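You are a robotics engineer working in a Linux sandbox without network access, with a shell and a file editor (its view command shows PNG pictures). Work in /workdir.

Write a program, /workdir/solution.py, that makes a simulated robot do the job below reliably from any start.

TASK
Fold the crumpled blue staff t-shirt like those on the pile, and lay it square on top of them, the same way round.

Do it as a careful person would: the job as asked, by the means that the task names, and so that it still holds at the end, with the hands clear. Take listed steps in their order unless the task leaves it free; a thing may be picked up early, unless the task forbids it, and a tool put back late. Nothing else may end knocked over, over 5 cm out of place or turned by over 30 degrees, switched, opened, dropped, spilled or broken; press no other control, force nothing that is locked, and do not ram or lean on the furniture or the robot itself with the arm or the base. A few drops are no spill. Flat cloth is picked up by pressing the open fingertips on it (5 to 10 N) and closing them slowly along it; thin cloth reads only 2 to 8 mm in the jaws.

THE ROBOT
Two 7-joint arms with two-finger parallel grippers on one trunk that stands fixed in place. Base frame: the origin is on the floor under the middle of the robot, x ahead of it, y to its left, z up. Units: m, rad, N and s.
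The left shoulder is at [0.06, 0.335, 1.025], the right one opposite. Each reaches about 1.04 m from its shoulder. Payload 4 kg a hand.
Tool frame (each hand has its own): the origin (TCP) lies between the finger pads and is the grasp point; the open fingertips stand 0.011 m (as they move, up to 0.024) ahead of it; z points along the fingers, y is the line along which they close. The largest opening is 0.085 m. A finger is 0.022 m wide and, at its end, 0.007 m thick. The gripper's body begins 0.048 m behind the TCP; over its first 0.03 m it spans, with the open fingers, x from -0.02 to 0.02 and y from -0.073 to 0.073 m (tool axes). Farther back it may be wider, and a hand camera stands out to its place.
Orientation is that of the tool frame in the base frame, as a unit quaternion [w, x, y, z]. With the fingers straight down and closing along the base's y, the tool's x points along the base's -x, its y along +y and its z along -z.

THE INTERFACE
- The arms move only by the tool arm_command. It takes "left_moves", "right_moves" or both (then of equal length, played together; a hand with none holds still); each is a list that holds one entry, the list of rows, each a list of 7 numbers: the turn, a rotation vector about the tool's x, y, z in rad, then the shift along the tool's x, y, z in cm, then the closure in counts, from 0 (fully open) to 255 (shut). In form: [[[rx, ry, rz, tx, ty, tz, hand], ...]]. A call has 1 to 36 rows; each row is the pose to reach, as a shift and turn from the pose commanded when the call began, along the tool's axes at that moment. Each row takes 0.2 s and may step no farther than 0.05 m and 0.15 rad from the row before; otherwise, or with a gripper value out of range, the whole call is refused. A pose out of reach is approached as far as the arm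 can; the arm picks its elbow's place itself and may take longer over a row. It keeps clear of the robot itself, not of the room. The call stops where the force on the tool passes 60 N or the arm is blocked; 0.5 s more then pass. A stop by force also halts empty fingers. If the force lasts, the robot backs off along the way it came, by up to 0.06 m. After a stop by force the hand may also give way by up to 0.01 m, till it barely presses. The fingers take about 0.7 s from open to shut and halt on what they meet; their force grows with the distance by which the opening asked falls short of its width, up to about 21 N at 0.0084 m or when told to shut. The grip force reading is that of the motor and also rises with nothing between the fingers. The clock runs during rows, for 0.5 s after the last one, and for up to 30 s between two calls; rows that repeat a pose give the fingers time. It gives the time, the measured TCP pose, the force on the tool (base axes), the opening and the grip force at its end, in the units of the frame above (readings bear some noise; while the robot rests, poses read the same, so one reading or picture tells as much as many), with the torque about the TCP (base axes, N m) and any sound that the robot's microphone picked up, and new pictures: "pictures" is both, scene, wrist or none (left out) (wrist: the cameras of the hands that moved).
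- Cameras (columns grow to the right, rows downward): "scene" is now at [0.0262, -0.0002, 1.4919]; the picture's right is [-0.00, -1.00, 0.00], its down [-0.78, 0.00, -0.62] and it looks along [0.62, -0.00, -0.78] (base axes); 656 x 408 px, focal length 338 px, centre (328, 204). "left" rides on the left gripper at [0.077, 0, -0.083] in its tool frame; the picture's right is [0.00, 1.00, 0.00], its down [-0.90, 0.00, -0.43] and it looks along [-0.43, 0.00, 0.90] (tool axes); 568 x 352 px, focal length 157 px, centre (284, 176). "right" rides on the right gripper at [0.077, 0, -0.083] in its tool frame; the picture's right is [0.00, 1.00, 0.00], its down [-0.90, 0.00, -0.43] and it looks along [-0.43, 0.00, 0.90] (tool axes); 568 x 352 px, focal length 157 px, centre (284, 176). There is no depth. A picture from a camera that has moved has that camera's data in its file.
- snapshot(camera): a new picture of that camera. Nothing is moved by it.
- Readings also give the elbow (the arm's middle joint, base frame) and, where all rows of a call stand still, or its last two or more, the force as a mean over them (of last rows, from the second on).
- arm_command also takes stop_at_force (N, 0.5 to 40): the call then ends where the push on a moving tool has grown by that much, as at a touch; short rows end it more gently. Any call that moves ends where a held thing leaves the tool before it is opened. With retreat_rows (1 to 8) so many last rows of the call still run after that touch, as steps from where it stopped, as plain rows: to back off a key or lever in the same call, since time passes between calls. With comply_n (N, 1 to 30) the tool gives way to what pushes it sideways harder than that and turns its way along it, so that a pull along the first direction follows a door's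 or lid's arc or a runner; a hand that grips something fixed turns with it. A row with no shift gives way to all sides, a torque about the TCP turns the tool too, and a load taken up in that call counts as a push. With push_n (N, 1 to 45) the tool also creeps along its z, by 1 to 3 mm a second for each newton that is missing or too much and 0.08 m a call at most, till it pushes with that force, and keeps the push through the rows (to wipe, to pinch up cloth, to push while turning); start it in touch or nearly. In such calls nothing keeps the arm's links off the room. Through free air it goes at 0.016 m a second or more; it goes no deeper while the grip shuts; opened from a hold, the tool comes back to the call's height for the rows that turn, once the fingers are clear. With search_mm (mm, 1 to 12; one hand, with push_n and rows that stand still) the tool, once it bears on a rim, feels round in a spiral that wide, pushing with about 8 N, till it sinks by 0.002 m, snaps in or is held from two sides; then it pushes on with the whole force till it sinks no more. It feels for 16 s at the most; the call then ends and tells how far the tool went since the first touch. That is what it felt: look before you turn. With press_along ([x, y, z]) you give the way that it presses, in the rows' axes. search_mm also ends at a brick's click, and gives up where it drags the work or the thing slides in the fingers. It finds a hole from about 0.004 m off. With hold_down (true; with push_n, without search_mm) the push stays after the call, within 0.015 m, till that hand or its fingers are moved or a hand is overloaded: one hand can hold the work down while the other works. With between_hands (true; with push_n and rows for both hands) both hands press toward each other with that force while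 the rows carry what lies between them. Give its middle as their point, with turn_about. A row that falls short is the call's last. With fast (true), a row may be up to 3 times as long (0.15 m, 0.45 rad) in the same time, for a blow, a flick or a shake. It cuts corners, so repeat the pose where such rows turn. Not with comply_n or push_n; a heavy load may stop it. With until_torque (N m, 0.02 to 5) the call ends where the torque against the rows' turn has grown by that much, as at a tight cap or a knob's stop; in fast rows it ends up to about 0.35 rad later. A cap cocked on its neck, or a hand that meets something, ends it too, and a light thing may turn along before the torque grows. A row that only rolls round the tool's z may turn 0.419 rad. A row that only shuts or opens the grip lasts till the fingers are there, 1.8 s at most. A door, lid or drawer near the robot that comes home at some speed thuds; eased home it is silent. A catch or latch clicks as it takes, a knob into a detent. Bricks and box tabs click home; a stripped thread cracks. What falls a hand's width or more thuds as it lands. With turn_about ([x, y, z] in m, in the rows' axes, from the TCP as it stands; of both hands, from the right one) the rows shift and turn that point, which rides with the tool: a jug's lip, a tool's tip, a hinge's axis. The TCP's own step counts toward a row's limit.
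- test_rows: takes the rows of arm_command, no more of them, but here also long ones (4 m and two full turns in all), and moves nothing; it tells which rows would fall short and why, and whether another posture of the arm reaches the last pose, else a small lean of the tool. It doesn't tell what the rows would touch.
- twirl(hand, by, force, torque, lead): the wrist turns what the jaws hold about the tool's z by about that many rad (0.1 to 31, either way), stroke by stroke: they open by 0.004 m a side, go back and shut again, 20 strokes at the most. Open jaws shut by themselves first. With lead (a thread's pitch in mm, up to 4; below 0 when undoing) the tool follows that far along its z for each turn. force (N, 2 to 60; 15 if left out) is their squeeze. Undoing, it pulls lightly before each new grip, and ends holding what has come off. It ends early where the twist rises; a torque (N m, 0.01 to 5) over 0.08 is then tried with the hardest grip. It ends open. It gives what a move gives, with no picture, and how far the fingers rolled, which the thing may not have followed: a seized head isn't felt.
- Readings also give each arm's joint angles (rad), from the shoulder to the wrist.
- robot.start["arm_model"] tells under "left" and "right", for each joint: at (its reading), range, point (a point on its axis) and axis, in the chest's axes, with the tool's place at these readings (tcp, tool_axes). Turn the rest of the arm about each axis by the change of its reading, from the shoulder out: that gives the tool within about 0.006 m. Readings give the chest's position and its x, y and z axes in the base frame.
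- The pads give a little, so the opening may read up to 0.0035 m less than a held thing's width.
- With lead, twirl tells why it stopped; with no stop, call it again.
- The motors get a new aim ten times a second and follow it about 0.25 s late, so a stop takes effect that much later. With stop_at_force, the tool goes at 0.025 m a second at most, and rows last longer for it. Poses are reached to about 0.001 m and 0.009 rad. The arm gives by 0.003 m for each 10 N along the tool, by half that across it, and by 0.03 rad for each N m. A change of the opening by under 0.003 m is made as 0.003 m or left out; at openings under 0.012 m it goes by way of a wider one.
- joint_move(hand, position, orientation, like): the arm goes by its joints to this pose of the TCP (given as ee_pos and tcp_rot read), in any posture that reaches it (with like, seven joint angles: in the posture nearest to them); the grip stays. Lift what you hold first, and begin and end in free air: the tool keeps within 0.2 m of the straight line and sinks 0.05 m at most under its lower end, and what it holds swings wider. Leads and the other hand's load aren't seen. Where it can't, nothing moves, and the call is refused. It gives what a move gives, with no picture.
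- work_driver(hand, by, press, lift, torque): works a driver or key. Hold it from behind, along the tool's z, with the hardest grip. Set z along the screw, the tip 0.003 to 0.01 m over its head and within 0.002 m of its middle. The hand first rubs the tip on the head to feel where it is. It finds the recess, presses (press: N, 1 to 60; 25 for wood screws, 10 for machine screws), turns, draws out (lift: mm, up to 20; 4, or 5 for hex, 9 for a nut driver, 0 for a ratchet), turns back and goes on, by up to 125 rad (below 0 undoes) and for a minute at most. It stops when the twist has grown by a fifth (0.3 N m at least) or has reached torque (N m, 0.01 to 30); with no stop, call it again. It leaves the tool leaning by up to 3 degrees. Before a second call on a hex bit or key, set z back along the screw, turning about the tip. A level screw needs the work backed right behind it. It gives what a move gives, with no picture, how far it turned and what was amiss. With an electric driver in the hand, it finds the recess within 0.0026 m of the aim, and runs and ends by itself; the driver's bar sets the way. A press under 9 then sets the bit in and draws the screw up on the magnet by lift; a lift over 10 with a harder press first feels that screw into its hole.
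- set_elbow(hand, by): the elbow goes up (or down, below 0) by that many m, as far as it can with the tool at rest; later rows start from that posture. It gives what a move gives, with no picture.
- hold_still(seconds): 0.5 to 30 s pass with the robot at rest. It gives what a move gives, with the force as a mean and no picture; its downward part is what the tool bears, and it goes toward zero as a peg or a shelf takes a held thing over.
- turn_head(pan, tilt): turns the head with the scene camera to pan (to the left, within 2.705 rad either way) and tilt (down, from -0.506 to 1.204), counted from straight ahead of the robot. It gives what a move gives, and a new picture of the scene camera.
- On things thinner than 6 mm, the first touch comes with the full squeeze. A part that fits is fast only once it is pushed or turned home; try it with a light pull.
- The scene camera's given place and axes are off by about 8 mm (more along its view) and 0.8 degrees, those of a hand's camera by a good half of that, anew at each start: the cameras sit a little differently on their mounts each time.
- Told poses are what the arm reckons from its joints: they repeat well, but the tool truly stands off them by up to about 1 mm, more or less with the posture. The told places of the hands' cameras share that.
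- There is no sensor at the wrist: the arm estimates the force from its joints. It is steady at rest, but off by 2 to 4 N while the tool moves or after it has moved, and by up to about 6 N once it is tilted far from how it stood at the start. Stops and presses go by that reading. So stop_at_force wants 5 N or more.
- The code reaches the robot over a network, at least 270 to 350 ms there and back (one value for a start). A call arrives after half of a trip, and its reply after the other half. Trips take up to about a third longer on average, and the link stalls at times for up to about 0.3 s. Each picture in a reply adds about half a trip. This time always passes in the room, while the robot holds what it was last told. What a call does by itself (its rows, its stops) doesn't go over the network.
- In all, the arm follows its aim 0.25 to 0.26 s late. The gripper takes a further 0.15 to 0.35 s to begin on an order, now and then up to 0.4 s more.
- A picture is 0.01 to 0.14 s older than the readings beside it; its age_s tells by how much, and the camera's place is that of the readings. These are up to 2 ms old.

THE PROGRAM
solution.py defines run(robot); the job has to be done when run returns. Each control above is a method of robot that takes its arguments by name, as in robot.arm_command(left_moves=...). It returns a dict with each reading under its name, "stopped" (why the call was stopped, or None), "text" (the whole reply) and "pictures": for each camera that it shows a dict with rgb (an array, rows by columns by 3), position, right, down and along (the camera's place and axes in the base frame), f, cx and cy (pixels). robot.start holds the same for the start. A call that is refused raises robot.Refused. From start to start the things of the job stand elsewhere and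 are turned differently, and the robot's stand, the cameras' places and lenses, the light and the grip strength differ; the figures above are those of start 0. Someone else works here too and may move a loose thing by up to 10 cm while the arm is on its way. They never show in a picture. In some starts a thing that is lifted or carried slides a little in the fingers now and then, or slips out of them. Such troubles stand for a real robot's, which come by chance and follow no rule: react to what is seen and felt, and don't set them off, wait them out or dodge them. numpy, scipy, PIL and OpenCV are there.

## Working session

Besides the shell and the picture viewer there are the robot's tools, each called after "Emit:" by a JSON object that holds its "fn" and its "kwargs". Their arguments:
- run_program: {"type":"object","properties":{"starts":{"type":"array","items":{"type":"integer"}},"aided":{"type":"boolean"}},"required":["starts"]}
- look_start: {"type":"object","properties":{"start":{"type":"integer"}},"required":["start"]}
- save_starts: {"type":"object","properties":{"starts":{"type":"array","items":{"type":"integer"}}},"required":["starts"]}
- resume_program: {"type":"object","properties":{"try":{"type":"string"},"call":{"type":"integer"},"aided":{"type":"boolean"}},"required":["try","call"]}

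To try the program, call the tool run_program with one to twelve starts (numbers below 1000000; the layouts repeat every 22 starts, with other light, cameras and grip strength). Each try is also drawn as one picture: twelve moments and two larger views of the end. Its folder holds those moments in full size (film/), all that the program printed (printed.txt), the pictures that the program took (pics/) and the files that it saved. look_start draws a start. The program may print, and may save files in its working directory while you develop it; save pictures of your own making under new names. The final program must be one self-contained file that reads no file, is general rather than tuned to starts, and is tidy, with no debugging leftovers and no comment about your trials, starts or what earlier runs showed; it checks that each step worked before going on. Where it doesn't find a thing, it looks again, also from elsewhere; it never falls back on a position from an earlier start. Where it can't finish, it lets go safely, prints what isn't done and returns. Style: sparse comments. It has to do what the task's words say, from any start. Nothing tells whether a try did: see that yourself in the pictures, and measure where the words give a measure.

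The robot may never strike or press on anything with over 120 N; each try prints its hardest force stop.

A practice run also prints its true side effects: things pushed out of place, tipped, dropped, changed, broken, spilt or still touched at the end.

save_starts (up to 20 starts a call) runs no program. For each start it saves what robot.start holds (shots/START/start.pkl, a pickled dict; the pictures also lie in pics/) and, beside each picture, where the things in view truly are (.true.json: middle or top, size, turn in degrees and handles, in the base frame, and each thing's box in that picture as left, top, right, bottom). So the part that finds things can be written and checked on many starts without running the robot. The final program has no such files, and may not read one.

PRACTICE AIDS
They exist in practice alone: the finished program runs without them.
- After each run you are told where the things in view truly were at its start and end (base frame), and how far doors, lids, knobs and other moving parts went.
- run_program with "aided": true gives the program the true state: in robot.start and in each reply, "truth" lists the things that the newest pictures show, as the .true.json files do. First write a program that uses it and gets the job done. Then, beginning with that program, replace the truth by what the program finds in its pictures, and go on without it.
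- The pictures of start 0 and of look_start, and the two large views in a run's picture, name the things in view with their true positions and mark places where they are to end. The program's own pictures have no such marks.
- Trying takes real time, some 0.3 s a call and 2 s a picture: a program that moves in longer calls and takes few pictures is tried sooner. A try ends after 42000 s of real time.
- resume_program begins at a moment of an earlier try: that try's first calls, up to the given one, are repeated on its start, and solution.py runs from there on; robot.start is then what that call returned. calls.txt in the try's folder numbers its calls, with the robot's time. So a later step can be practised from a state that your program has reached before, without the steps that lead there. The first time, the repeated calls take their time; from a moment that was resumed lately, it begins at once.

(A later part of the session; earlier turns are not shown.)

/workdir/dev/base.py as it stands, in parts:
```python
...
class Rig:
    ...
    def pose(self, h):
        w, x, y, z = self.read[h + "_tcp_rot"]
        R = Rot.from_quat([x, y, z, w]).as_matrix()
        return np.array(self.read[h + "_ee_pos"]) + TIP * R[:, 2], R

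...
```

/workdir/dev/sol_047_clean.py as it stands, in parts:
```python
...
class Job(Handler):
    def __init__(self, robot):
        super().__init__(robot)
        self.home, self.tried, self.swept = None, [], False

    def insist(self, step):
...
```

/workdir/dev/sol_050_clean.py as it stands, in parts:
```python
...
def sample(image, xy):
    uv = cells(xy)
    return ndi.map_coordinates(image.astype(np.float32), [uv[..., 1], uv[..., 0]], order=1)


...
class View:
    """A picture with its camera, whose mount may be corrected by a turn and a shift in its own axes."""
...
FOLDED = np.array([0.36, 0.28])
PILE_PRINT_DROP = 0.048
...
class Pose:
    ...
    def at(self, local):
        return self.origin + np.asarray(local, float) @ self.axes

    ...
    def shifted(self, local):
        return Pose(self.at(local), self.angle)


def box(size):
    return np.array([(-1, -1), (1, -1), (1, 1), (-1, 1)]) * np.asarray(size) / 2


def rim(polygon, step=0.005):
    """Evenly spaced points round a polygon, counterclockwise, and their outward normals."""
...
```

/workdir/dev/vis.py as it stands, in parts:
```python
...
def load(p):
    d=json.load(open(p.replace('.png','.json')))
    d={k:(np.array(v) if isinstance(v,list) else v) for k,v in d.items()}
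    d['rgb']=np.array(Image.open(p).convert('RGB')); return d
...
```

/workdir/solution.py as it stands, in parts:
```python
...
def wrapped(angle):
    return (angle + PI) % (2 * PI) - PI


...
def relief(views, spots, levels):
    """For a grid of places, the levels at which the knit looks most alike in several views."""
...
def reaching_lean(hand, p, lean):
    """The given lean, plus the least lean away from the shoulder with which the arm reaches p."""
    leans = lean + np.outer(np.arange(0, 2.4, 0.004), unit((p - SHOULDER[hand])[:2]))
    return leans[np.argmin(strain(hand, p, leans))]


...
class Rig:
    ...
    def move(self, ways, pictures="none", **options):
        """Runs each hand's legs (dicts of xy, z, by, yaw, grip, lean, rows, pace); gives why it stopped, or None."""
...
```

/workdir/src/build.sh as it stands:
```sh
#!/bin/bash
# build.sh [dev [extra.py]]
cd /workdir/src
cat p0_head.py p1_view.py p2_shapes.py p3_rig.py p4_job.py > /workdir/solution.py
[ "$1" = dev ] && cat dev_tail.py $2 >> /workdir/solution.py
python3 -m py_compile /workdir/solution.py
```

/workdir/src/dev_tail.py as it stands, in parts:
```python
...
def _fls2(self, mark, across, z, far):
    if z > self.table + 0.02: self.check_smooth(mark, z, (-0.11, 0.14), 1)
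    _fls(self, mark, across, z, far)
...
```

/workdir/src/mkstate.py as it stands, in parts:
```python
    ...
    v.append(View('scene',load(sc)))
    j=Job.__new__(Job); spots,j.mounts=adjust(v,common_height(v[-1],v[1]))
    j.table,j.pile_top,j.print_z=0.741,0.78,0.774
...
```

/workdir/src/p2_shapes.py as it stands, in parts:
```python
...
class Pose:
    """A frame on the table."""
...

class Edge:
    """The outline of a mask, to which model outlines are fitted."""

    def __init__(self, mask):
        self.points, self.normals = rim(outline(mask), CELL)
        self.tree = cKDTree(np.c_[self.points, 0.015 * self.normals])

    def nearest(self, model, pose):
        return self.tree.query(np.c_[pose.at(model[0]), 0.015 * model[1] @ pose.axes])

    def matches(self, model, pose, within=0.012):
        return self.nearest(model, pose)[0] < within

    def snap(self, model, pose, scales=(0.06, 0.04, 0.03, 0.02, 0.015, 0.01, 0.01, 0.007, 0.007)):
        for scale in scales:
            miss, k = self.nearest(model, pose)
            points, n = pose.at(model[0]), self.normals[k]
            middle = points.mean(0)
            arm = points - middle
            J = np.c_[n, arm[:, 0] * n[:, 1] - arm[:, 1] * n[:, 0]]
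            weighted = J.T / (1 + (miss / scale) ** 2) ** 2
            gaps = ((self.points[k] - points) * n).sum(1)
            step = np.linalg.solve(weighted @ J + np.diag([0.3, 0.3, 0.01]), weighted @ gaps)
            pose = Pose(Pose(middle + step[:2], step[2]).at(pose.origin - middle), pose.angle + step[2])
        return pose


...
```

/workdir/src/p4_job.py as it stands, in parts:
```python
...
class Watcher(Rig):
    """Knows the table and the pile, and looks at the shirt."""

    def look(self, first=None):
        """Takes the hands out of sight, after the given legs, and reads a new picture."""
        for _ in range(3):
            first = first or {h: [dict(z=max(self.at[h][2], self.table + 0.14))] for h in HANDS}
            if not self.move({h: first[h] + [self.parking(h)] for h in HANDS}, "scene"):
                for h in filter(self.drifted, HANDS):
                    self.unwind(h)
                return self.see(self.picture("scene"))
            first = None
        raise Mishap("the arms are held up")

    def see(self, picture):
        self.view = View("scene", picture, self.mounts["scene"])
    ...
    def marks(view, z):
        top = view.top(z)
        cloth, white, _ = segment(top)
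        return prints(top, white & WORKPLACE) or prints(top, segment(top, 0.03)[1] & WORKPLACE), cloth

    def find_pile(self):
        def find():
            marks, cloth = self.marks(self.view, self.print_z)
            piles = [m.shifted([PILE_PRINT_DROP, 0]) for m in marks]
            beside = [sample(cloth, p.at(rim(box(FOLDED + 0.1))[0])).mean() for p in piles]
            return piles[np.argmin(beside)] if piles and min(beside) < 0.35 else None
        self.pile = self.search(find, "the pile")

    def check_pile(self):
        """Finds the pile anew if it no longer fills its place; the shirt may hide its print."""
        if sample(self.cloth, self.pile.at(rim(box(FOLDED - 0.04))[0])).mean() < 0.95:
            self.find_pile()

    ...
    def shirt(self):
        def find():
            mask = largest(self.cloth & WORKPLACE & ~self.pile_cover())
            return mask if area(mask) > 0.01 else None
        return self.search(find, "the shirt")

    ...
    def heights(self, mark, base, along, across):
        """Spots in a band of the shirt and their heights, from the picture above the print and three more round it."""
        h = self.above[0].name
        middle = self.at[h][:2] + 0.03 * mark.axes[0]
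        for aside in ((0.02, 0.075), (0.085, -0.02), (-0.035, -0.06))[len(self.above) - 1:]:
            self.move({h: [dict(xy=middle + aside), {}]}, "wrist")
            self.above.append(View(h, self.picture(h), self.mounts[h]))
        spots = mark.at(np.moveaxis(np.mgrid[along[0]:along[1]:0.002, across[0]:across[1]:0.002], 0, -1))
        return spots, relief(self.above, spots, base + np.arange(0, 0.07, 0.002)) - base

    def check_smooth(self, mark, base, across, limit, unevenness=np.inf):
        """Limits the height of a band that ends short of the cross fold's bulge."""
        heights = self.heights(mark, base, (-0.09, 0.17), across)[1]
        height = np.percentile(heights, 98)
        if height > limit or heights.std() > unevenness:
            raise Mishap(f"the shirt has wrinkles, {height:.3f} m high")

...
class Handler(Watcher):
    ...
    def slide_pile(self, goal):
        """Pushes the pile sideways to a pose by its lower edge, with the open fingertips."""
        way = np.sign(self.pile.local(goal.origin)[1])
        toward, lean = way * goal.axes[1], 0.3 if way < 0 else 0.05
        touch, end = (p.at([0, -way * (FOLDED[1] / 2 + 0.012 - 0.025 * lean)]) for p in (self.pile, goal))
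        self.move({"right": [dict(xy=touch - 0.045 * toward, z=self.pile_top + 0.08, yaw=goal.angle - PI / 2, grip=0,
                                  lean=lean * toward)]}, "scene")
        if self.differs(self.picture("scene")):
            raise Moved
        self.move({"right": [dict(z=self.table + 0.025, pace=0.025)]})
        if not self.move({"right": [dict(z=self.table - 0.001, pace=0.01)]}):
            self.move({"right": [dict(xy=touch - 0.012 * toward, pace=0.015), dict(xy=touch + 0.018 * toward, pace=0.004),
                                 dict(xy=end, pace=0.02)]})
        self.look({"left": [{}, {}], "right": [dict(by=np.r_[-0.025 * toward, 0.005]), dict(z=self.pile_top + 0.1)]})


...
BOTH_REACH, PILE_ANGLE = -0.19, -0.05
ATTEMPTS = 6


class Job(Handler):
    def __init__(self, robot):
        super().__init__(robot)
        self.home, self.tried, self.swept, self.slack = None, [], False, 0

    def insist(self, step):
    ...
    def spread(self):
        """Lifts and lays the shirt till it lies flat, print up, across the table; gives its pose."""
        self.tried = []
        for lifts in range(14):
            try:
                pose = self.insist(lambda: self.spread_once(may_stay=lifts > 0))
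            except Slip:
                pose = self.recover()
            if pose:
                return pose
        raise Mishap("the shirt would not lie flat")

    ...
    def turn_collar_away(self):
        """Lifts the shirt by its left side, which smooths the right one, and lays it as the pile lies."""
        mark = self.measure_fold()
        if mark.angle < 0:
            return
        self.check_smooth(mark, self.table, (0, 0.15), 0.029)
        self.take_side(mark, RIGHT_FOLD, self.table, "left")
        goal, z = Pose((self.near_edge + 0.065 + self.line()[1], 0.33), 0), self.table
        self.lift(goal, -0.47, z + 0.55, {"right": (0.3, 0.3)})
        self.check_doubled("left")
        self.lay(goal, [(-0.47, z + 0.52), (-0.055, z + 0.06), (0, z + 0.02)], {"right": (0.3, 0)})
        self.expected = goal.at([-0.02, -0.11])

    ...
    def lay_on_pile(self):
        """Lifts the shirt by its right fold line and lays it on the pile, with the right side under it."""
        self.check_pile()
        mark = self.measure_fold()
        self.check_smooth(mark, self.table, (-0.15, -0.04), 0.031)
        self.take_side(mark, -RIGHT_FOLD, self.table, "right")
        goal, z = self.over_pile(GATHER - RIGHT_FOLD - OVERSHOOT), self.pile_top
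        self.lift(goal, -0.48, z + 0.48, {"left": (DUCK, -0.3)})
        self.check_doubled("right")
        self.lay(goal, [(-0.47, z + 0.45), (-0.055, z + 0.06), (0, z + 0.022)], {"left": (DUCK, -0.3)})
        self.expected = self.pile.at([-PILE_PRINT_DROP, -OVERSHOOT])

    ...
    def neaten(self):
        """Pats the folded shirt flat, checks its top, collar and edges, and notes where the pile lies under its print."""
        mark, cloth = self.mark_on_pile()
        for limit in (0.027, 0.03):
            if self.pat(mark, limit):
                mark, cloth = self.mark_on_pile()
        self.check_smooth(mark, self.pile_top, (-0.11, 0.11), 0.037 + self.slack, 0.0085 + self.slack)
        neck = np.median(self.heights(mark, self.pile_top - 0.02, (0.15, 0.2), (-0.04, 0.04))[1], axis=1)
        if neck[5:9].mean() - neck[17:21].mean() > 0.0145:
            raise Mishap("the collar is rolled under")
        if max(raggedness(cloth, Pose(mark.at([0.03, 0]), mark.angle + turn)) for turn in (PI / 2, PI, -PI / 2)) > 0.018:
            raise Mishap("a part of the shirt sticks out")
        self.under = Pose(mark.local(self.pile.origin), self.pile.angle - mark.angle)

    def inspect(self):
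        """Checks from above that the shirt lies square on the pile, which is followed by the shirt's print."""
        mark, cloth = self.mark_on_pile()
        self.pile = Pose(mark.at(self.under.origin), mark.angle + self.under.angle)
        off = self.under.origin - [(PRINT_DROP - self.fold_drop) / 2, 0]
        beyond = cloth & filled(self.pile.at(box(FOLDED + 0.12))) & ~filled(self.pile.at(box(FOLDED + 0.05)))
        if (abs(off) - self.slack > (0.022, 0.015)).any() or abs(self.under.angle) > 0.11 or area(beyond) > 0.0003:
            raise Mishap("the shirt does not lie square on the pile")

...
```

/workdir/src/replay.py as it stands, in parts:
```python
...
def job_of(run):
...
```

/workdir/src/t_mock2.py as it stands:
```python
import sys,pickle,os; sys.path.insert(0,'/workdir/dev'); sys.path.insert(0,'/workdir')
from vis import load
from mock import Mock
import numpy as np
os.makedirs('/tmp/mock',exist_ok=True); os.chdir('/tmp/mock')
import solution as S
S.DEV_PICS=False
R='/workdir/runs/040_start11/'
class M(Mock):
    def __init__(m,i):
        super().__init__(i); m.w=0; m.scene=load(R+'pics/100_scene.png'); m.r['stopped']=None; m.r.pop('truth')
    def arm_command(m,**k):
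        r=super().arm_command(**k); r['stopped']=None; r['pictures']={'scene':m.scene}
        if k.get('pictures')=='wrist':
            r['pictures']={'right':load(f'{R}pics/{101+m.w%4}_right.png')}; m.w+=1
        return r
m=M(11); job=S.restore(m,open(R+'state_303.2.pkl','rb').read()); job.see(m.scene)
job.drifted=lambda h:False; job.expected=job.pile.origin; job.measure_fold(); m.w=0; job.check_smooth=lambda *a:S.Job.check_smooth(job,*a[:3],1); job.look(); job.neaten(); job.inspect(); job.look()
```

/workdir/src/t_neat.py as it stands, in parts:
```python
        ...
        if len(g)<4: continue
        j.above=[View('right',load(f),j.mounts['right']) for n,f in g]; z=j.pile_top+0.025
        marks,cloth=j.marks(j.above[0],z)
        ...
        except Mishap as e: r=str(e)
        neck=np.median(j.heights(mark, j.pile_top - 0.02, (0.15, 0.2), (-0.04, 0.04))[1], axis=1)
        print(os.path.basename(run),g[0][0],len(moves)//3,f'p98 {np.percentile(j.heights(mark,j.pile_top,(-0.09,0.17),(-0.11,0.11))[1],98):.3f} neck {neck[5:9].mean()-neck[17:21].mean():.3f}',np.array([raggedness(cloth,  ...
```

```bash
cd /workdir/src; cat > t_fill.py <<'E'
from replay import *
good=[]
for r in sys.argv[1:]:
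    run='/workdir/runs/'+r; j=job_of(run); n=[int(os.path.basename(f).split('_')[0]) for f in glob.glob(run+'/pics/*_scene.png')]
    for k in sorted(n):
        if k+1 not in n or k+2 in n: continue
        v=View('scene',load(f'{run}/pics/{k:03d}_scene.png'),j.mounts['scene']); ms,cloth=j.marks(v,j.print_z)
        for m in ms:
            p=m.shifted([PILE_PRINT_DROP,0]); c=[sample(cloth,p.at(rim(box(FOLDED+d))[0])).mean() for d in (-0.09,-0.04,0.1)]
            if abs(p.angle)<0.25 and p.origin[1]<-0.15: good.append(c)
            elif c[2]<0.5: print(r,k,'shirt',p.origin,round(np.degrees(p.angle)),np.array(c))
print('pile',len(good),np.min(good,0),np.median(good,0),np.max(good,0))
E
(python3 t_fill.py 051_start457 049_start245 > /tmp/a.txt)& (python3 t_fill.py 051_start432 050_start358 > /tmp/b.txt)& (python3 t_fill.py 050_start335 050_start382 050_start409 049_start262 046_start40 > /tmp/c.txt)& python3 replay.py 051_start432:230,245,257,267,277,285,293,301,311,328,341,358,367,375,388,398,408,511,526,535,547,557,567,575,585,595,603,620,637,645 | cut -c1-150; wait; cat /tmp/a.txt /tmp/b.txt /tmp/c.txt
```

```text
051_start432 230 fit=0.21 A=0.08 w=0  corner [0.504 0.332] 174 {'left': array([0.664, 0.588]), 'right': array([0.741, 0.2  ])}
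051_start432 245 fit=0.14 A=0.08 w=1  corner [ 0.563 -0.061] -132 {'left': array([0.583, 0.237]), 'right': array([ 0.664, -0.107])}
051_start432 257 fit=0.31 A=0.16 w=0  corner [0.819 0.323] 169 {'left': array([0.834, 0.299])}
051_start432 267 fit=0.21 A=0.13 w=0  corner [ 0.625 -0.107] -74 {'left': array([0.667, 0.55 ]), 'right': array([0.547, 0.282])}
051_start432 277 fit=0.36 A=0.25 w=79  corner [1.073 0.009] -16 {'left': array([0.515, 0.389]), 'right': array([ 0.618, -0.077])}
051_start432 285 fit=0.37 A=0.24 w=0  corner [ 0.747 -0.073] -127 {'left': array([0.578, 0.27 ]), 'right': array([ 0.718, -0.029])}
051_start432 293 fit=0.39 A=0.26 w=78  corner [1.068 0.001] -18 {'left': array([0.504, 0.4  ]), 'right': array([ 0.641, -0.095])}
051_start432 301 fit=0.43 A=0.22 w=0  side [ 0.727 -0.073] -136 {'left': array([0.965, 0.433]), 'right': array([0.64 , 0.188])}
051_start432 311 fit=0.35 A=0.23 w=79  side [ 0.623 -0.057] -113 {'left': array([0.958, 0.463]), 'right': array([ 0.903, -0.04 ])}
051_start432 328 fit=0.17 A=0.08 w=24  corner [0.545 0.008] -170 {'left': array([0.616, 0.295]), 'right': array([ 0.577, -0.061])}
051_start432 341 fit=0.24 A=0.10 w=0  corner [ 0.654 -0.152] -75 {'left': array([0.689, 0.549]), 'right': array([0.631, 0.074])}
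051_start432 358 fit=0.16 A=0.08 w=0  corner [0.428 0.122] -156 {'left': array([0.7  , 0.259]), 'right': array([0.558, 0.033])}
051_start432 367 fit=0.27 A=0.20 w=0  corner [0.741 0.148] -167 {'left': array([0.765, 0.384]), 'right': array([0.782, 0.072])}
051_start432 375 fit=0.34 A=0.24 w=0  corner [1.074 0.024] -10 {'left': array([ 0.909, -0.05 ]), 'right': array([ 0.597, -0.071])}
051_start432 388 fit=0.42 A=0.27 w=0  corner [0.99  0.378] 34 {'left': array([0.94 , 0.001]), 'right': array([ 0.533, -0.071])}
051_start432 398 fit=0.59 A=0.31 w=0  side [0.701 0.498] 112 {'left': array([0.512, 0.29 ]), 'right': array([ 0.74 , -0.172])}
051_start432 408 fit=0.69 A=0.32 w=83 FLAT side [0.745 0.546] 94 {'left': array([0.963, 0.215]), 'right': array([0.551, 0.187])}
051_start432 511 fit=0.19 A=0.08 w=0  corner [0.526 0.417] 163 {'left': array([0.682, 0.589]), 'right': array([0.714, 0.147])}
051_start432 526 fit=0.20 A=0.09 w=9  corner [0.778 0.2  ] 12 {'left': array([0.615, 0.281]), 'right': array([ 0.568, -0.07 ])}
051_start432 535 fit=0.25 A=0.15 w=0  corner [ 0.859 -0.131] -92 {'left': array([0.872, 0.372]), 'right': array([0.826, 0.023])}
051_start432 547 fit=0.46 A=0.24 w=0  corner [0.727 0.446] 143 {'left': array([0.707, 0.378]), 'right': array([0.658, 0.076])}
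051_start432 557 fit=0.33 A=0.24 w=55  corner [1.059 0.317] 9 {'left': array([0.947, 0.049])}
051_start432 567 fit=0.18 A=0.10 w=0  corner [ 0.683 -0.132] -103 {'left': array([0.54, 0.31]), 'right': array([ 0.607, -0.089])}
051_start432 575 fit=0.21 A=0.14 w=0  corner [0.735 0.391] 160 {'left': array([0.989, 0.454]), 'right': array([0.731, 0.236])}
051_start432 585 fit=0.32 A=0.22 w=0  corner [0.699 0.457] 107 {'left': array([0.594, 0.401]), 'right': array([0.599, 0.039])}
051_start432 595 fit=0.33 A=0.26 w=83  corner [0.414 0.105] -172 {'left': array([0.543, 0.414])}
051_start432 603 fit=0.25 A=0.10 w=0  corner [0.538 0.576] 93 {'left': array([0.669, 0.538]), 'right': array([0.584, 0.186])}
051_start432 620 fit=0.14 A=0.08 w=0  corner [ 0.825 -0.072] -1 {'left': array([0.543, 0.095]), 'right': array([ 0.713, -0.113])}
051_start432 637 fit=0.18 A=0.09 w=3  corner [0.809 0.596] 97 {'left': array([0.628, 0.231]), 'right': array([ 0.684, -0.002])}
051_start432 645 fit=0.27 A=0.17 w=1  corner [1.195 0.21 ] -22 {'left': array([0.641, 0.445])}
051_start457 47 shirt [0.663 0.193] 90 [1.    0.805 0.356]
051_start457 68 shirt [0.705 0.346] 21 [0.486 0.382 0.   ]
051_start457 226 shirt [0.659 0.221] -91 [1.    0.824 0.356]
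051_start457 231 shirt [0.659 0.221] -91 [1.    0.825 0.356]
051_start457 236 shirt [0.659 0.221] -91 [1.    0.83  0.356]
051_start457 245 shirt [0.659 0.221] -91 [1.    0.831 0.357]
051_start457 285 shirt [0.654 0.187] 92 [1.    0.83  0.361]
051_start457 290 shirt [0.654 0.187] 92 [1.    0.831 0.359]
051_start457 295 shirt [0.654 0.187] 92 [1.    0.834 0.361]
051_start457 304 shirt [0.654 0.187] 92 [1.    0.829 0.361]
051_start457 312 shirt [0.926 0.113] 66 [0.951 0.711 0.465]
051_start457 344 shirt [0.654 0.184] 92 [0.869 0.73  0.351]
051_start457 351 shirt [0.654 0.184] 92 [0.874 0.73  0.35 ]
051_start457 356 shirt [0.654 0.184] 92 [0.873 0.73  0.351]
049_start245 47 shirt [0.672 0.192] 86 [1.    0.948 0.349]
049_start245 60 shirt [0.672 0.192] 86 [1.    0.949 0.406]
049_start245 255 shirt [0.637 0.189] 94 [1.    0.806 0.354]
pile 63 [1.    0.759 0.   ] [1.    0.769 0.   ] [1.    0.784 0.161]
051_start432 68 shirt [0.645 0.174] 92 [1.    0.84  0.356]
051_start432 141 shirt [0.895 0.084] -149 [0.995 0.798 0.292]
051_start432 200 shirt [0.658 0.181] 91 [1.    0.813 0.371]
051_start432 277 shirt [0.841 0.068] -45 [0.978 0.856 0.469]
051_start432 293 shirt [0.811 0.074] -40 [1.    0.921 0.492]
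051_start432 419 shirt [0.646 0.167] 92 [1.    0.852 0.359]
051_start432 487 shirt [0.65  0.176] 92 [1.    0.869 0.37 ]
051_start432 595 shirt [0.534 0.243] 175 [0.709 0.655 0.406]
050_start358 111 shirt [0.642 0.223] -93 [1.    0.86  0.361]
pile 69 [1.    0.786 0.   ] [1.    0.793 0.   ] [1.    0.797 0.23 ]
050_start335 46 shirt [0.678 0.187] 89 [1.    0.821 0.356]
050_start335 279 shirt [0.634 0.221] -91 [1.    0.939 0.362]
050_start382 86 shirt [0.647 0.196] 93 [1.    0.756 0.357]
050_start409 53 shirt [0.664 0.185] 92 [1.    0.834 0.351]
049_start262 49 shirt [0.658 0.186] 92 [1.    0.838 0.356]
046_start40 71 shirt [0.656 0.162] 91 [1.    0.873 0.379]
046_start40 182 shirt [0.669 0.221] -90 [1.    0.883 0.368]
046_start40 352 shirt [0.687 0.205] -85 [1.    0.867 0.359]
pile 63 [0.905 0.645 0.   ] [1.    0.798 0.   ] [1.    0.811 0.188]
```

View /workdir/pics/t.png

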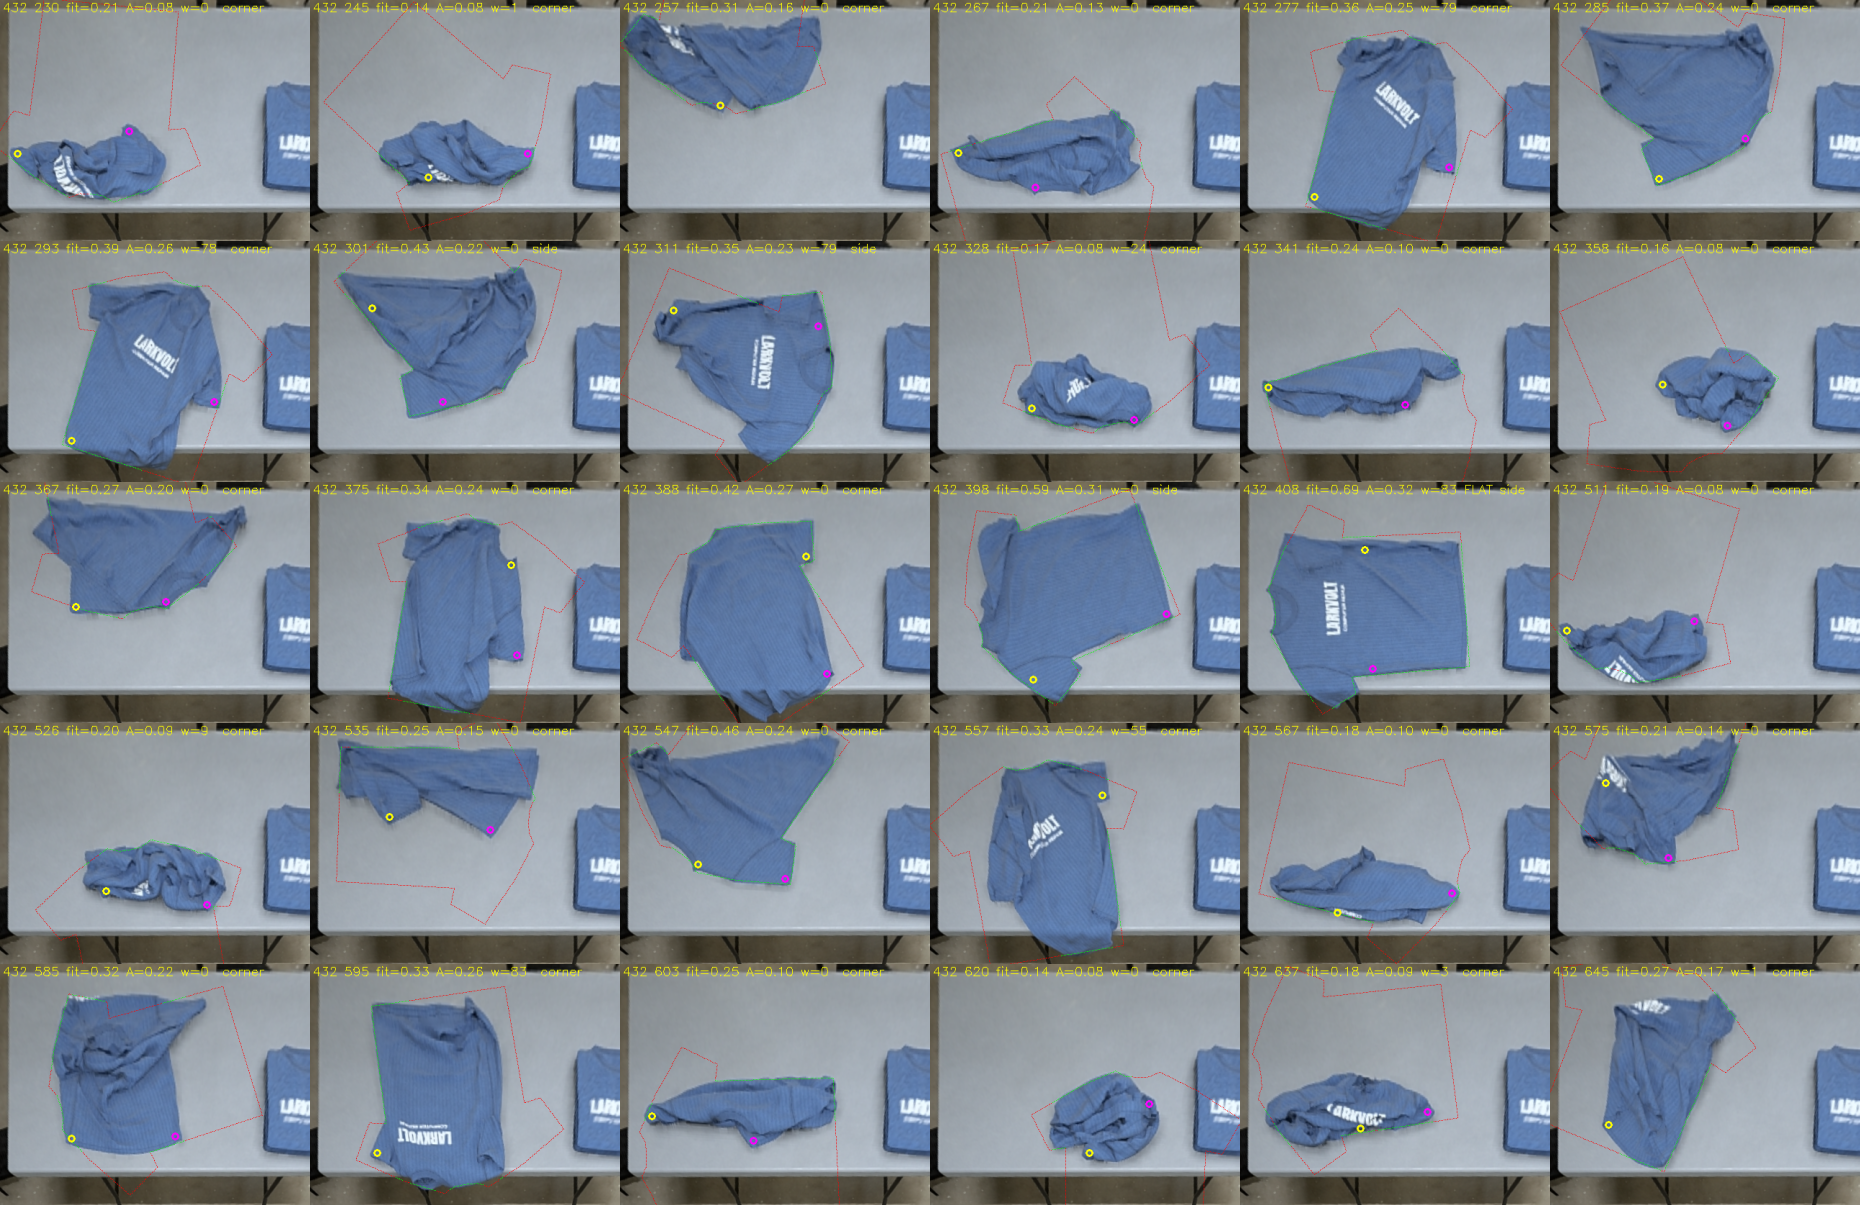

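```bash
cd /workdir/src; python3 - <<'E'
s=open('p4_job.py').read()
def rep(a,b):
    global s
    assert s.count(a)==1,(a,s.count(a))
    s=s.replace(a,b)
rep('''    """Knows the table and the pile, and looks at the shirt."""

''','''    """Knows the table and the pile, and looks at the shirt."""

    def __init__(self, robot):
        super().__init__(robot)
        self.pile, self.slack = None, 0

''')
rep("self.home, self.tried, self.swept, self.slack = None, [], False, 0\n","self.home, self.tried, self.swept = None, [], False\n")
rep('''    def find_pile(self):
        def find():
            marks, cloth = self.marks(self.view, self.print_z)
            piles = [m.shifted([PILE_PRINT_DROP, 0]) for m in marks]
            beside = [sample(cloth, p.at(rim(box(FOLDED + 0.1))[0])).mean() for p in piles]
            return piles[np.argmin(beside)] if piles and min(beside) < 0.35 else None
''','''    def find_pile(self):
        """The pile is a print on cloth that fills a folded shirt's outline and ends there."""
        def find():
            marks, cloth = self.marks(self.view, self.print_z)
            piles = [m.shifted([PILE_PRINT_DROP, 0]) for m in marks]
            piles = [p for p in piles if rim_share(cloth, p, -0.09) > 0.85 and rim_share(cloth, p, 0.1) < 0.35]
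            if self.pile is None:
                return min(piles, key=lambda p: rim_share(cloth, p, 0.1) - rim_share(cloth, p, -0.09), default=None)
            piles = [p for p in piles if abs(wrapped(p.angle - self.pile.angle)) < 0.9]
            return min(piles, key=lambda p: np.linalg.norm(p.origin - self.pile.origin), default=None)
''')
rep("if sample(self.cloth, self.pile.at(rim(box(FOLDED - 0.04))[0])).mean() < 0.95:","if rim_share(self.cloth, self.pile, -0.04) < 0.95:")
rep('''"""Spots in a band of the shirt and their heights, from the picture above the print and three more round it."""''',
    '''"""Spots in a band of the shirt and their heights over its lowest parts, from four pictures above the print."""''')
rep('''        return spots, relief(self.above, spots, base + np.arange(0, 0.07, 0.002)) - base
''','''        levels = relief(self.above, spots, base + np.arange(-0.02, 0.08, 0.002))
        return spots, levels - np.percentile(levels, 5)
''')
rep('''    def check_smooth(self, mark, base, across, limit, unevenness=np.inf):
        """Limits the height of a band that ends short of the cross fold's bulge."""
        heights = self.heights(mark, base, (-0.09, 0.17), across)[1]
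        height = np.percentile(heights, 98)
        if height > limit or heights.std() > unevenness:
''','''    def check_smooth(self, mark, base, across):
        """Limits the unevenness of a band that ends short of the cross fold's bulge."""
        height = np.percentile(self.heights(mark, base, (-0.09, 0.17), across)[1], 98)
        if height > 0.027 + self.slack:
''')
rep("(0, 0.15), 0.029)","(0, 0.15))")
rep("(-0.15, -0.04), 0.031)","(-0.15, -0.04))")
rep("(-0.11, 0.11), 0.037 + self.slack, 0.0085 + self.slack)","(-0.11, 0.11))")
rep("for limit in (0.027, 0.03):","for limit in (0.018, 0.022):")
rep("self.heights(mark, self.pile_top - 0.02, (0.15, 0.2)","self.heights(mark, self.pile_top, (0.15, 0.2)")
rep("neck[17:21].mean() > 0.0145:","neck[17:21].mean() > 0.0145 + self.slack:")
rep("box(FOLDED + 0.05)))","box(FOLDED + 0.05 + self.slack)))")
rep("for lifts in range(14):","for lifts in range(LIFTS):")
rep("ATTEMPTS = 6\n","LIFTS, ATTEMPTS = 24, 6\n")
rep('''        self.move({"right": [dict(z=self.table + 0.025, pace=0.025)]})
        if not self.move({"right": [dict(z=self.table - 0.001, pace=0.01)]}):
            self.move({"right": [dict(xy=touch - 0.012 * toward, pace=0.015), dict(xy=touch + 0.018 * toward, pace=0.004),
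                                 dict(xy=end, pace=0.02)]})
''','''
        def skim(xy, pace):
            """A leg just above the table, higher where the hand tilts to reach and so lowers one fingertip."""
            tilt = abs(reaching_lean("right", np.r_[xy, self.table], lean * toward) @ goal.axes[0])
            return dict(xy=xy, z=self.table - 0.001 + 0.046 * max(tilt - 0.15, 0), pace=pace)

        self.move({"right": [dict(z=self.table + 0.025, pace=0.025)]})
        if not self.move({"right": [skim(touch - 0.045 * toward, 0.01)]}):
            self.move({"right": [skim(touch - 0.012 * toward, 0.015), skim(touch + 0.018 * toward, 0.004), skim(end, 0.02)]})
''')
open('p4_job.py','w').write(s)
s=open('p2_shapes.py').read()
rep('''class Edge:
''','''def rim_share(mask, pose, margin):
    """How much of a folded shirt's outline, made larger by a margin, lies on the mask."""
    return sample(mask, pose.at(rim(box(FOLDED + margin))[0])).mean()


class Edge:
''')
open('p2_shapes.py','w').write(s)
s=open('mkstate.py').read(); rep("j=Job.__new__(Job);","j=Job.__new__(Job); j.pile=None;"); open('mkstate.py','w').write(s)
s=open('t_neat.py').read(); rep("j.pile_top - 0.02","j.pile_top"); open('t_neat.py','w').write(s)
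E
cat > t_find.py <<'E'
from replay import *
for r in sys.argv[1:]:
    run='/workdir/runs/'+r; j=job_of(run); j.pile=None; n=[int(os.path.basename(f).split('_')[0]) for f in glob.glob(run+'/pics/*_scene.png')]
    j.search=lambda f,w:f() or print('  none') or j.pile; out=[]
    for k in sorted(n):
        if k+1 not in n or k+2 in n or k>320: continue
        j.view=View('scene',load(f'{run}/pics/{k:03d}_scene.png'),j.mounts['scene']); last=j.pile; j.find_pile()
        if last is None or np.linalg.norm(last.origin-j.pile.origin)>0.02: out.append(f'{k}:{j.pile.origin}')
    print(r,*out)
E
(python3 t_find.py 051_start457 051_start432 046_start40 050_start335 > /tmp/a.txt 2>&1)& (python3 t_gate.py 048 049 050 051 > /tmp/b.txt 2>&1)& (python3 t_neat.py 050 051 046_start41 > /tmp/c.txt 2>&1)& (python3 t_neat.py 048 049 > /tmp/d.txt 2>&1)& ./build.sh dev; cat > /tmp/m3.py <<'E'
exec(open('/workdir/src/t_mock2.py').read())
job.differs=lambda p:False
for a,b in (((0.71,-0.504),(0.71,-0.19)),((0.703,-0.19),(0.71,-0.554)),((0.78,-0.53),(0.78,-0.19))):
    job.pile=S.Pose(a,0); job.slide_pile(S.Pose(b,-0.05))
E
python3 /tmp/m3.py 2>&1 | grep -E "slide_pile|Error|inspect|Trace|Mishap" | cut -c1-90; ./build.sh; wait; cat /tmp/a.txt; awk '{print $1,$2,$3,$NF}' /tmp/b.txt | paste - - - -; cat /tmp/c.txt /tmp/d.txt | cut -c1-110; awk 'length>132' ../solution.py | wc -l
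```

```text
Traceback (most recent call last):
TypeError: Watcher.check_smooth() takes 4 positional arguments but 5 were given
051_start457 12:[ 0.709 -0.504] 68:[ 0.702 -0.183] 86:[ 0.771 -0.568] 91:[ 0.774 -0.538]
051_start432 12:[ 0.717 -0.409] 80:[ 0.711 -0.183] 94:[ 0.717 -0.408] 211:[ 0.711 -0.186] 230:[ 0.717 -0.405]
046_start40 12:[ 0.716 -0.56 ] 83:[ 0.711 -0.186] 116:[ 0.719 -0.555] 248:[ 0.749 -0.208] 259:[ 0.717 -0.189] 264:[ 0.718 -0.556]
050_start335 12:[ 0.71  -0.503] 156:[ 0.731 -0.19 ] 165:[ 0.701 -0.187] 170:[ 0.715 -0.501]
048_start121 54 S 4.]	048_start121 68 A 10.]	048_start144 73 S 4.]	048_start144 85 A 8.]
048_start73 55 S 10.]	048_start73 69 A 8.]	048_start97 58 S 4.]	048_start97 72 A 8.]
049_start169 55 S 12.]	049_start169 70 A 12.]	049_start192 90 S 4.]	049_start192 102 A 10.]
049_start208 85 S 4.]	049_start208 97 A 10.]	049_start224 55 S 4.]	049_start224 69 A 14.]
049_start245 54 S 22.]	049_start245 261 S 6.]	049_start245 272 A 10.]	049_start262 56 S 4.]
049_start262 70 A 12.]	050_start286 54 S 4.]	050_start286 67 A 8.]	050_start310 98 S 12.]
050_start310 110 A 10.]	050_start335 53 S 4.]	050_start335 69 A 10.]	050_start335 285 A 6.]
050_start358 117 A 6.]	050_start382 92 S 6.]	050_start382 104 A 8.]	050_start409 60 S 4.]
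050_start409 74 A 6.]	051_start432 74 S 12.]	051_start432 206 S 4.]	051_start432 425 S 8.]
051_start432 493 S 6.]	051_start457 54 S 4.]	051_start480 58 S 4.]	051_start480 74 A 10.]
051_start503 58 S 4.]	051_start503 72 A 8.]		
050_start286 94 12 p98 0.022 neck 0.006 [0.005 0.009 0.004] ok
050_start286 128 3 p98 0.014 neck 0.007 [0.008 0.008 0.004] ok
050_start310 132 11 p98 0.022 neck 0.003 [0.004 0.007 0.006] ok
050_start310 155 3 p98 0.018 neck 0.004 [0.005 0.006 0.007] ok
050_start335 92 18 p98 0.042 neck 0.010 [0.002 0.009 0.002] the shirt has wrinkles, 0.042 m high
050_start335 126 18 p98 0.032 neck 0.001 [0.004 0.011 0.005] the shirt has wrinkles, 0.032 m high
050_start335 150 18 p98 0.032 neck 0.001 [0.003 0.01  0.003] the shirt has wrinkles, 0.032 m high
050_start335 308 9 p98 0.024 neck 0.004 [0.008 0.011 0.004] ok
050_start335 330 4 p98 0.022 neck 0.003 [0.008 0.012 0.002] ok
050_start358 140 18 p98 0.030 neck 0.002 [0.004 0.012 0.003] the shirt has wrinkles, 0.030 m high
050_start358 173 9 p98 0.024 neck 0.002 [0.004 0.009 0.005] ok
050_start358 206 7 p98 0.022 neck 0.002 [0.004 0.007 0.006] ok
050_start382 132 1 p98 0.016 neck 0.011 [0.004 0.01  0.006] ok
050_start382 165 4 p98 0.014 neck 0.011 [0.004 0.012 0.008] ok
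050_start382 173 1 p98 0.014 neck 0.010 [0.003 0.013 0.008] ok
050_start409 97 18 p98 0.028 neck 0.007 [0.004 0.005 0.004] the shirt has wrinkles, 0.028 m high
050_start409 131 12 p98 0.022 neck 0.005 [0.004 0.006 0.005] ok
050_start409 165 6 p98 0.018 neck 0.007 [0.004 0.004 0.005] ok
051_start480 97 2 p98 0.018 neck 0.007 [0.004 0.003 0.003] ok
051_start480 108 2 p98 0.016 neck 0.009 [0.003 0.005 0.003] ok
051_start503 100 5 p98 0.020 neck 0.004 [0.005 0.01  0.003] ok
051_start503 114 1 p98 0.016 neck 0.003 [0.005 0.009 0.003] ok
046_start41 114 18 p98 0.028 neck 0.018 [0.005 0.013 0.01 ] the shirt has wrinkles, 0.028 m high
046_start41 147 9 p98 0.020 neck 0.016 [0.005 0.009 0.01 ] the collar is rolled under
048_start121 91 18 p98 0.032 neck 0.005 [0.004 0.009 0.003] the shirt has wrinkles, 0.032 m high
048_start121 125 7 p98 0.020 neck 0.003 [0.003 0.009 0.004] ok
048_start144 108 5 p98 0.022 neck 0.008 [0.003 0.008 0.003] ok
048_start144 125 1 p98 0.018 neck 0.006 [0.003 0.007 0.005] ok
048_start73 90 15 p98 0.030 neck 0.008 [0.004 0.011 0.004] the shirt has wrinkles, 0.030 m high
048_start73 124 6 p98 0.022 neck 0.006 [0.003 0.01  0.004] ok
048_start97 95 16 p98 0.028 neck 0.014 [0.004 0.009 0.004] the shirt has wrinkles, 0.028 m high
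048_start97 122 3 p98 0.018 neck 0.012 [0.005 0.008 0.004] ok
049_start169 93 14 p98 0.028 neck 0.002 [0.005 0.006 0.011] the shirt has wrinkles, 0.028 m high
049_start169 104 10 p98 0.024 neck 0.000 [0.005 0.005 0.012] ok
049_start192 127 2 p98 0.018 neck 0.006 [0.004 0.004 0.003] ok
049_start192 141 1 p98 0.016 neck 0.005 [0.004 0.006 0.004] ok
049_start208 120 12 p98 0.022 neck 0.009 [0.004 0.004 0.005] ok
049_start208 144 4 p98 0.016 neck 0.013 [0.004 0.005 0.006] ok
049_start224 92 11 p98 0.026 neck 0.010 [0.017 0.008 0.004] ok
049_start224 126 2 p98 0.014 neck 0.011 [0.013 0.005 0.003] ok
049_start245 297 6 p98 0.022 neck 0.005 [0.003 0.004 0.004] ok
049_start245 322 2 p98 0.018 neck 0.006 [0.003 0.006 0.005] ok
049_start262 93 18 p98 0.044 neck 0.003 [0.004 0.01  0.005] the shirt has wrinkles, 0.044 m high
049_start262 127 18 p98 0.034 neck 0.002 [0.002 0.006 0.004] the shirt has wrinkles, 0.034 m high
049_start262 135 18 p98 0.032 neck 0.002 [0.002 0.007 0.004] the shirt has wrinkles, 0.032 m high
0
```

```bash
cd /workdir/src; sed -i 's/job.check_smooth=lambda \*a:S.Job.check_smooth(job,\*a\[:3\],1)/job.slack=0.03/' t_mock2.py; sed -i 's/self.check_smooth(mark, z, (-0.11, 0.14), 1)/self.heights(mark, z, (-0.09, 0.17), (-0.11, 0.14))/' dev_tail.py; ./build.sh dev; python3 /tmp/m3.py 2>&1 | grep -E "slide_pile|Error|inspect|Trace|Mishap" | cut -c1-80; ./build.sh; cd ..; grep -c "truth\|DEV\|pickle" solution.py; cp solution.py dev/sol_052_clean.py; diff dev/sol_050_clean.py solution.py | grep '^>' | cut -c1-135
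```

```text
  == inspect None ((array([0.048, 0.002]), np.float64(-2.4)), (array([ 0.7  , -0
[slide_pile] t=113.3 real=2  | r [ 0.708 -0.7    0.86 ] e=0/0 F=[0. 0. 0.] g=85.
[slide_pile] t=115.0 real=2  | r [ 0.708 -0.7    0.766] e=0/0 F=[0. 0. 0.] g=85.
[slide_pile] t=116.5 real=2  | r [ 0.708 -0.7    0.74 ] e=0/0 F=[0. 0. 0.] g=85.
[slide_pile] t=122.6 real=2  | r [ 0.702 -0.341  0.74 ] e=0/0 F=[0. 0. 0.] g=85.
[slide_pile] t=130.6 real=2  | r [ 0.705 -0.001  0.86 ] e=0/0 F=[0. 0. 0.] g=85.
[slide_pile] t=132.3 real=2  | r [ 0.705 -0.001  0.766] e=0/0 F=[0. 0. 0.] g=85.
[slide_pile] t=133.8 real=2  | r [ 0.705 -0.001  0.741] e=0/0 F=[0. 0. 0.] g=85.
[slide_pile] t=140.5 real=2  | r [ 0.717 -0.41   0.74 ] e=0/0 F=[0. 0. 0.] g=85.
[slide_pile] t=146.9 real=2  | r [ 0.778 -0.726  0.86 ] e=0/0 F=[0. 0. 0.] g=85.
[slide_pile] t=148.6 real=2  | r [ 0.778 -0.726  0.766] e=0/0 F=[0. 0. 0.] g=85.
[slide_pile] t=149.9 real=2  | r [ 0.778 -0.726  0.747] e=0/0 F=[0. 0. 0.] g=85.
[slide_pile] t=156.4 real=2  | r [ 0.772 -0.341  0.74 ] e=0/0 F=[0. 0. 0.] g=85.
0
> def rim_share(mask, pose, margin):
>     """How much of a folded shirt's outline, made larger by a margin, lies on the mask."""
>     return sample(mask, pose.at(rim(box(FOLDED + margin))[0])).mean()
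> 
> 
>     def __init__(self, robot):
>         super().__init__(robot)
>         self.pile, self.slack = None, 0
> 
>         """The pile is a print on cloth that fills a folded shirt's outline and ends there."""
>             piles = [p for p in piles if rim_share(cloth, p, -0.09) > 0.85 and rim_share(cloth, p, 0.1) < 0.35]
>             if self.pile is None:
>                 return min(piles, key=lambda p: rim_share(cloth, p, 0.1) - rim_share(cloth, p, -0.09), default=None)
>             piles = [p for p in piles if abs(wrapped(p.angle - self.pile.angle)) < 0.9]
>             return min(piles, key=lambda p: np.linalg.norm(p.origin - self.pile.origin), default=None)
>         if rim_share(self.cloth, self.pile, -0.04) < 0.95:
>         """Spots in a band of the shirt and their heights over its lowest parts, from four pictures above the print."""
>         levels = relief(self.above, spots, base + np.arange(-0.02, 0.08, 0.002))
>         return spots, levels - np.percentile(levels, 5)
>     def check_smooth(self, mark, base, across):
>         """Limits the unevenness of a band that ends short of the cross fold's bulge."""
>         height = np.percentile(self.heights(mark, base, (-0.09, 0.17), across)[1], 98)
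>         if height > 0.027 + self.slack:
> 
>         def skim(xy, pace):
>             """A leg just above the table, higher where the hand tilts to reach and so lowers one fingertip."""
>             tilt = abs(reaching_lean("right", np.r_[xy, self.table], lean * toward) @ goal.axes[0])
>             return dict(xy=xy, z=self.table - 0.001 + 0.046 * max(tilt - 0.15, 0), pace=pace)
> 
>         if not self.move({"right": [skim(touch - 0.045 * toward, 0.01)]}):
>             self.move({"right": [skim(touch - 0.012 * toward, 0.015), skim(touch + 0.018 * toward, 0.004), skim(end, 0.02)]})
> LIFTS, ATTEMPTS = 24, 6
>         self.home, self.tried, self.swept = None, [], False
>         for lifts in range(LIFTS):
>         self.check_smooth(mark, self.table, (0, 0.15))
>         self.check_smooth(mark, self.table, (-0.15, -0.04))
>         for limit in (0.018, 0.022):
>         self.check_smooth(mark, self.pile_top, (-0.11, 0.11))
>         neck = np.median(self.heights(mark, self.pile_top, (0.15, 0.2), (-0.04, 0.04))[1], axis=1)
>         if neck[5:9].mean() - neck[17:21].mean() > 0.0145 + self.slack:
>         beyond = cloth & filled(self.pile.at(box(FOLDED + 0.12))) & ~filled(self.pile.at(box(FOLDED + 0.05 + self.slack)))
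```

Emit:
{"fn": "run_program", "kwargs": {"starts": [432,527]}}

```text
start 432: the program ran to its end; ended at 517 s after 149 calls; force stops 0; side effects: none; picture: runs/052_start432/film.png
truly, at the start (base frame, m): blue staff t-shirt middle [0.703, 0.121, 0.761], its own corners (two of the hem, then the upper outer ends) [[0.623, 0.015, 0.742], [0.629, -0.018, 0.742], [0.577, 0.217, 0.742], [0.653, 0.344, 0.747]], the middle of its top edge [0.787, 0.288, 0.745], 27% lying open
truly, at the end (base frame, m): blue staff t-shirt middle [0.679, -0.399, 0.791], its own corners (two of the hem, then the upper outer ends) [[0.777, -0.364, 0.787], [0.783, -0.434, 0.792], [0.746, -0.365, 0.78], [0.729, -0.423, 0.785]], the middle of its top edge [0.831, -0.415, 0.781], 29% lying open
Done: the shirt lies folded on the pile.

start 527: the program ran to its end; ended at 439 s after 120 calls; force stops 0; side effects: none; picture: runs/052_start527/film.png
truly, at the start (base frame, m): blue staff t-shirt middle [0.637, -0.031, 0.761], its own corners (two of the hem, then the upper outer ends) [[0.55, -0.131, 0.742], [0.553, -0.164, 0.742], [0.518, 0.074, 0.742], [0.603, 0.195, 0.747]], the middle of its top edge [0.733, 0.129, 0.745], 27% lying open
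truly, at the end (base frame, m): blue staff t-shirt middle [0.687, -0.556, 0.79], its own corners (two of the hem, then the upper outer ends) [[0.825, -0.511, 0.783], [0.821, -0.597, 0.781], [0.747, -0.511, 0.78], [0.739, -0.591, 0.786]], the middle of its top edge [0.873, -0.562, 0.781], 31% lying open; folded blue t-shirt middle [0.707, -0.552, 0.769], turned -92.0 degrees; folded blue t-shirt middle [0.712, -0.56, 0.749], turned -94.0 degrees
Done: the shirt lies folded on the pile.
```

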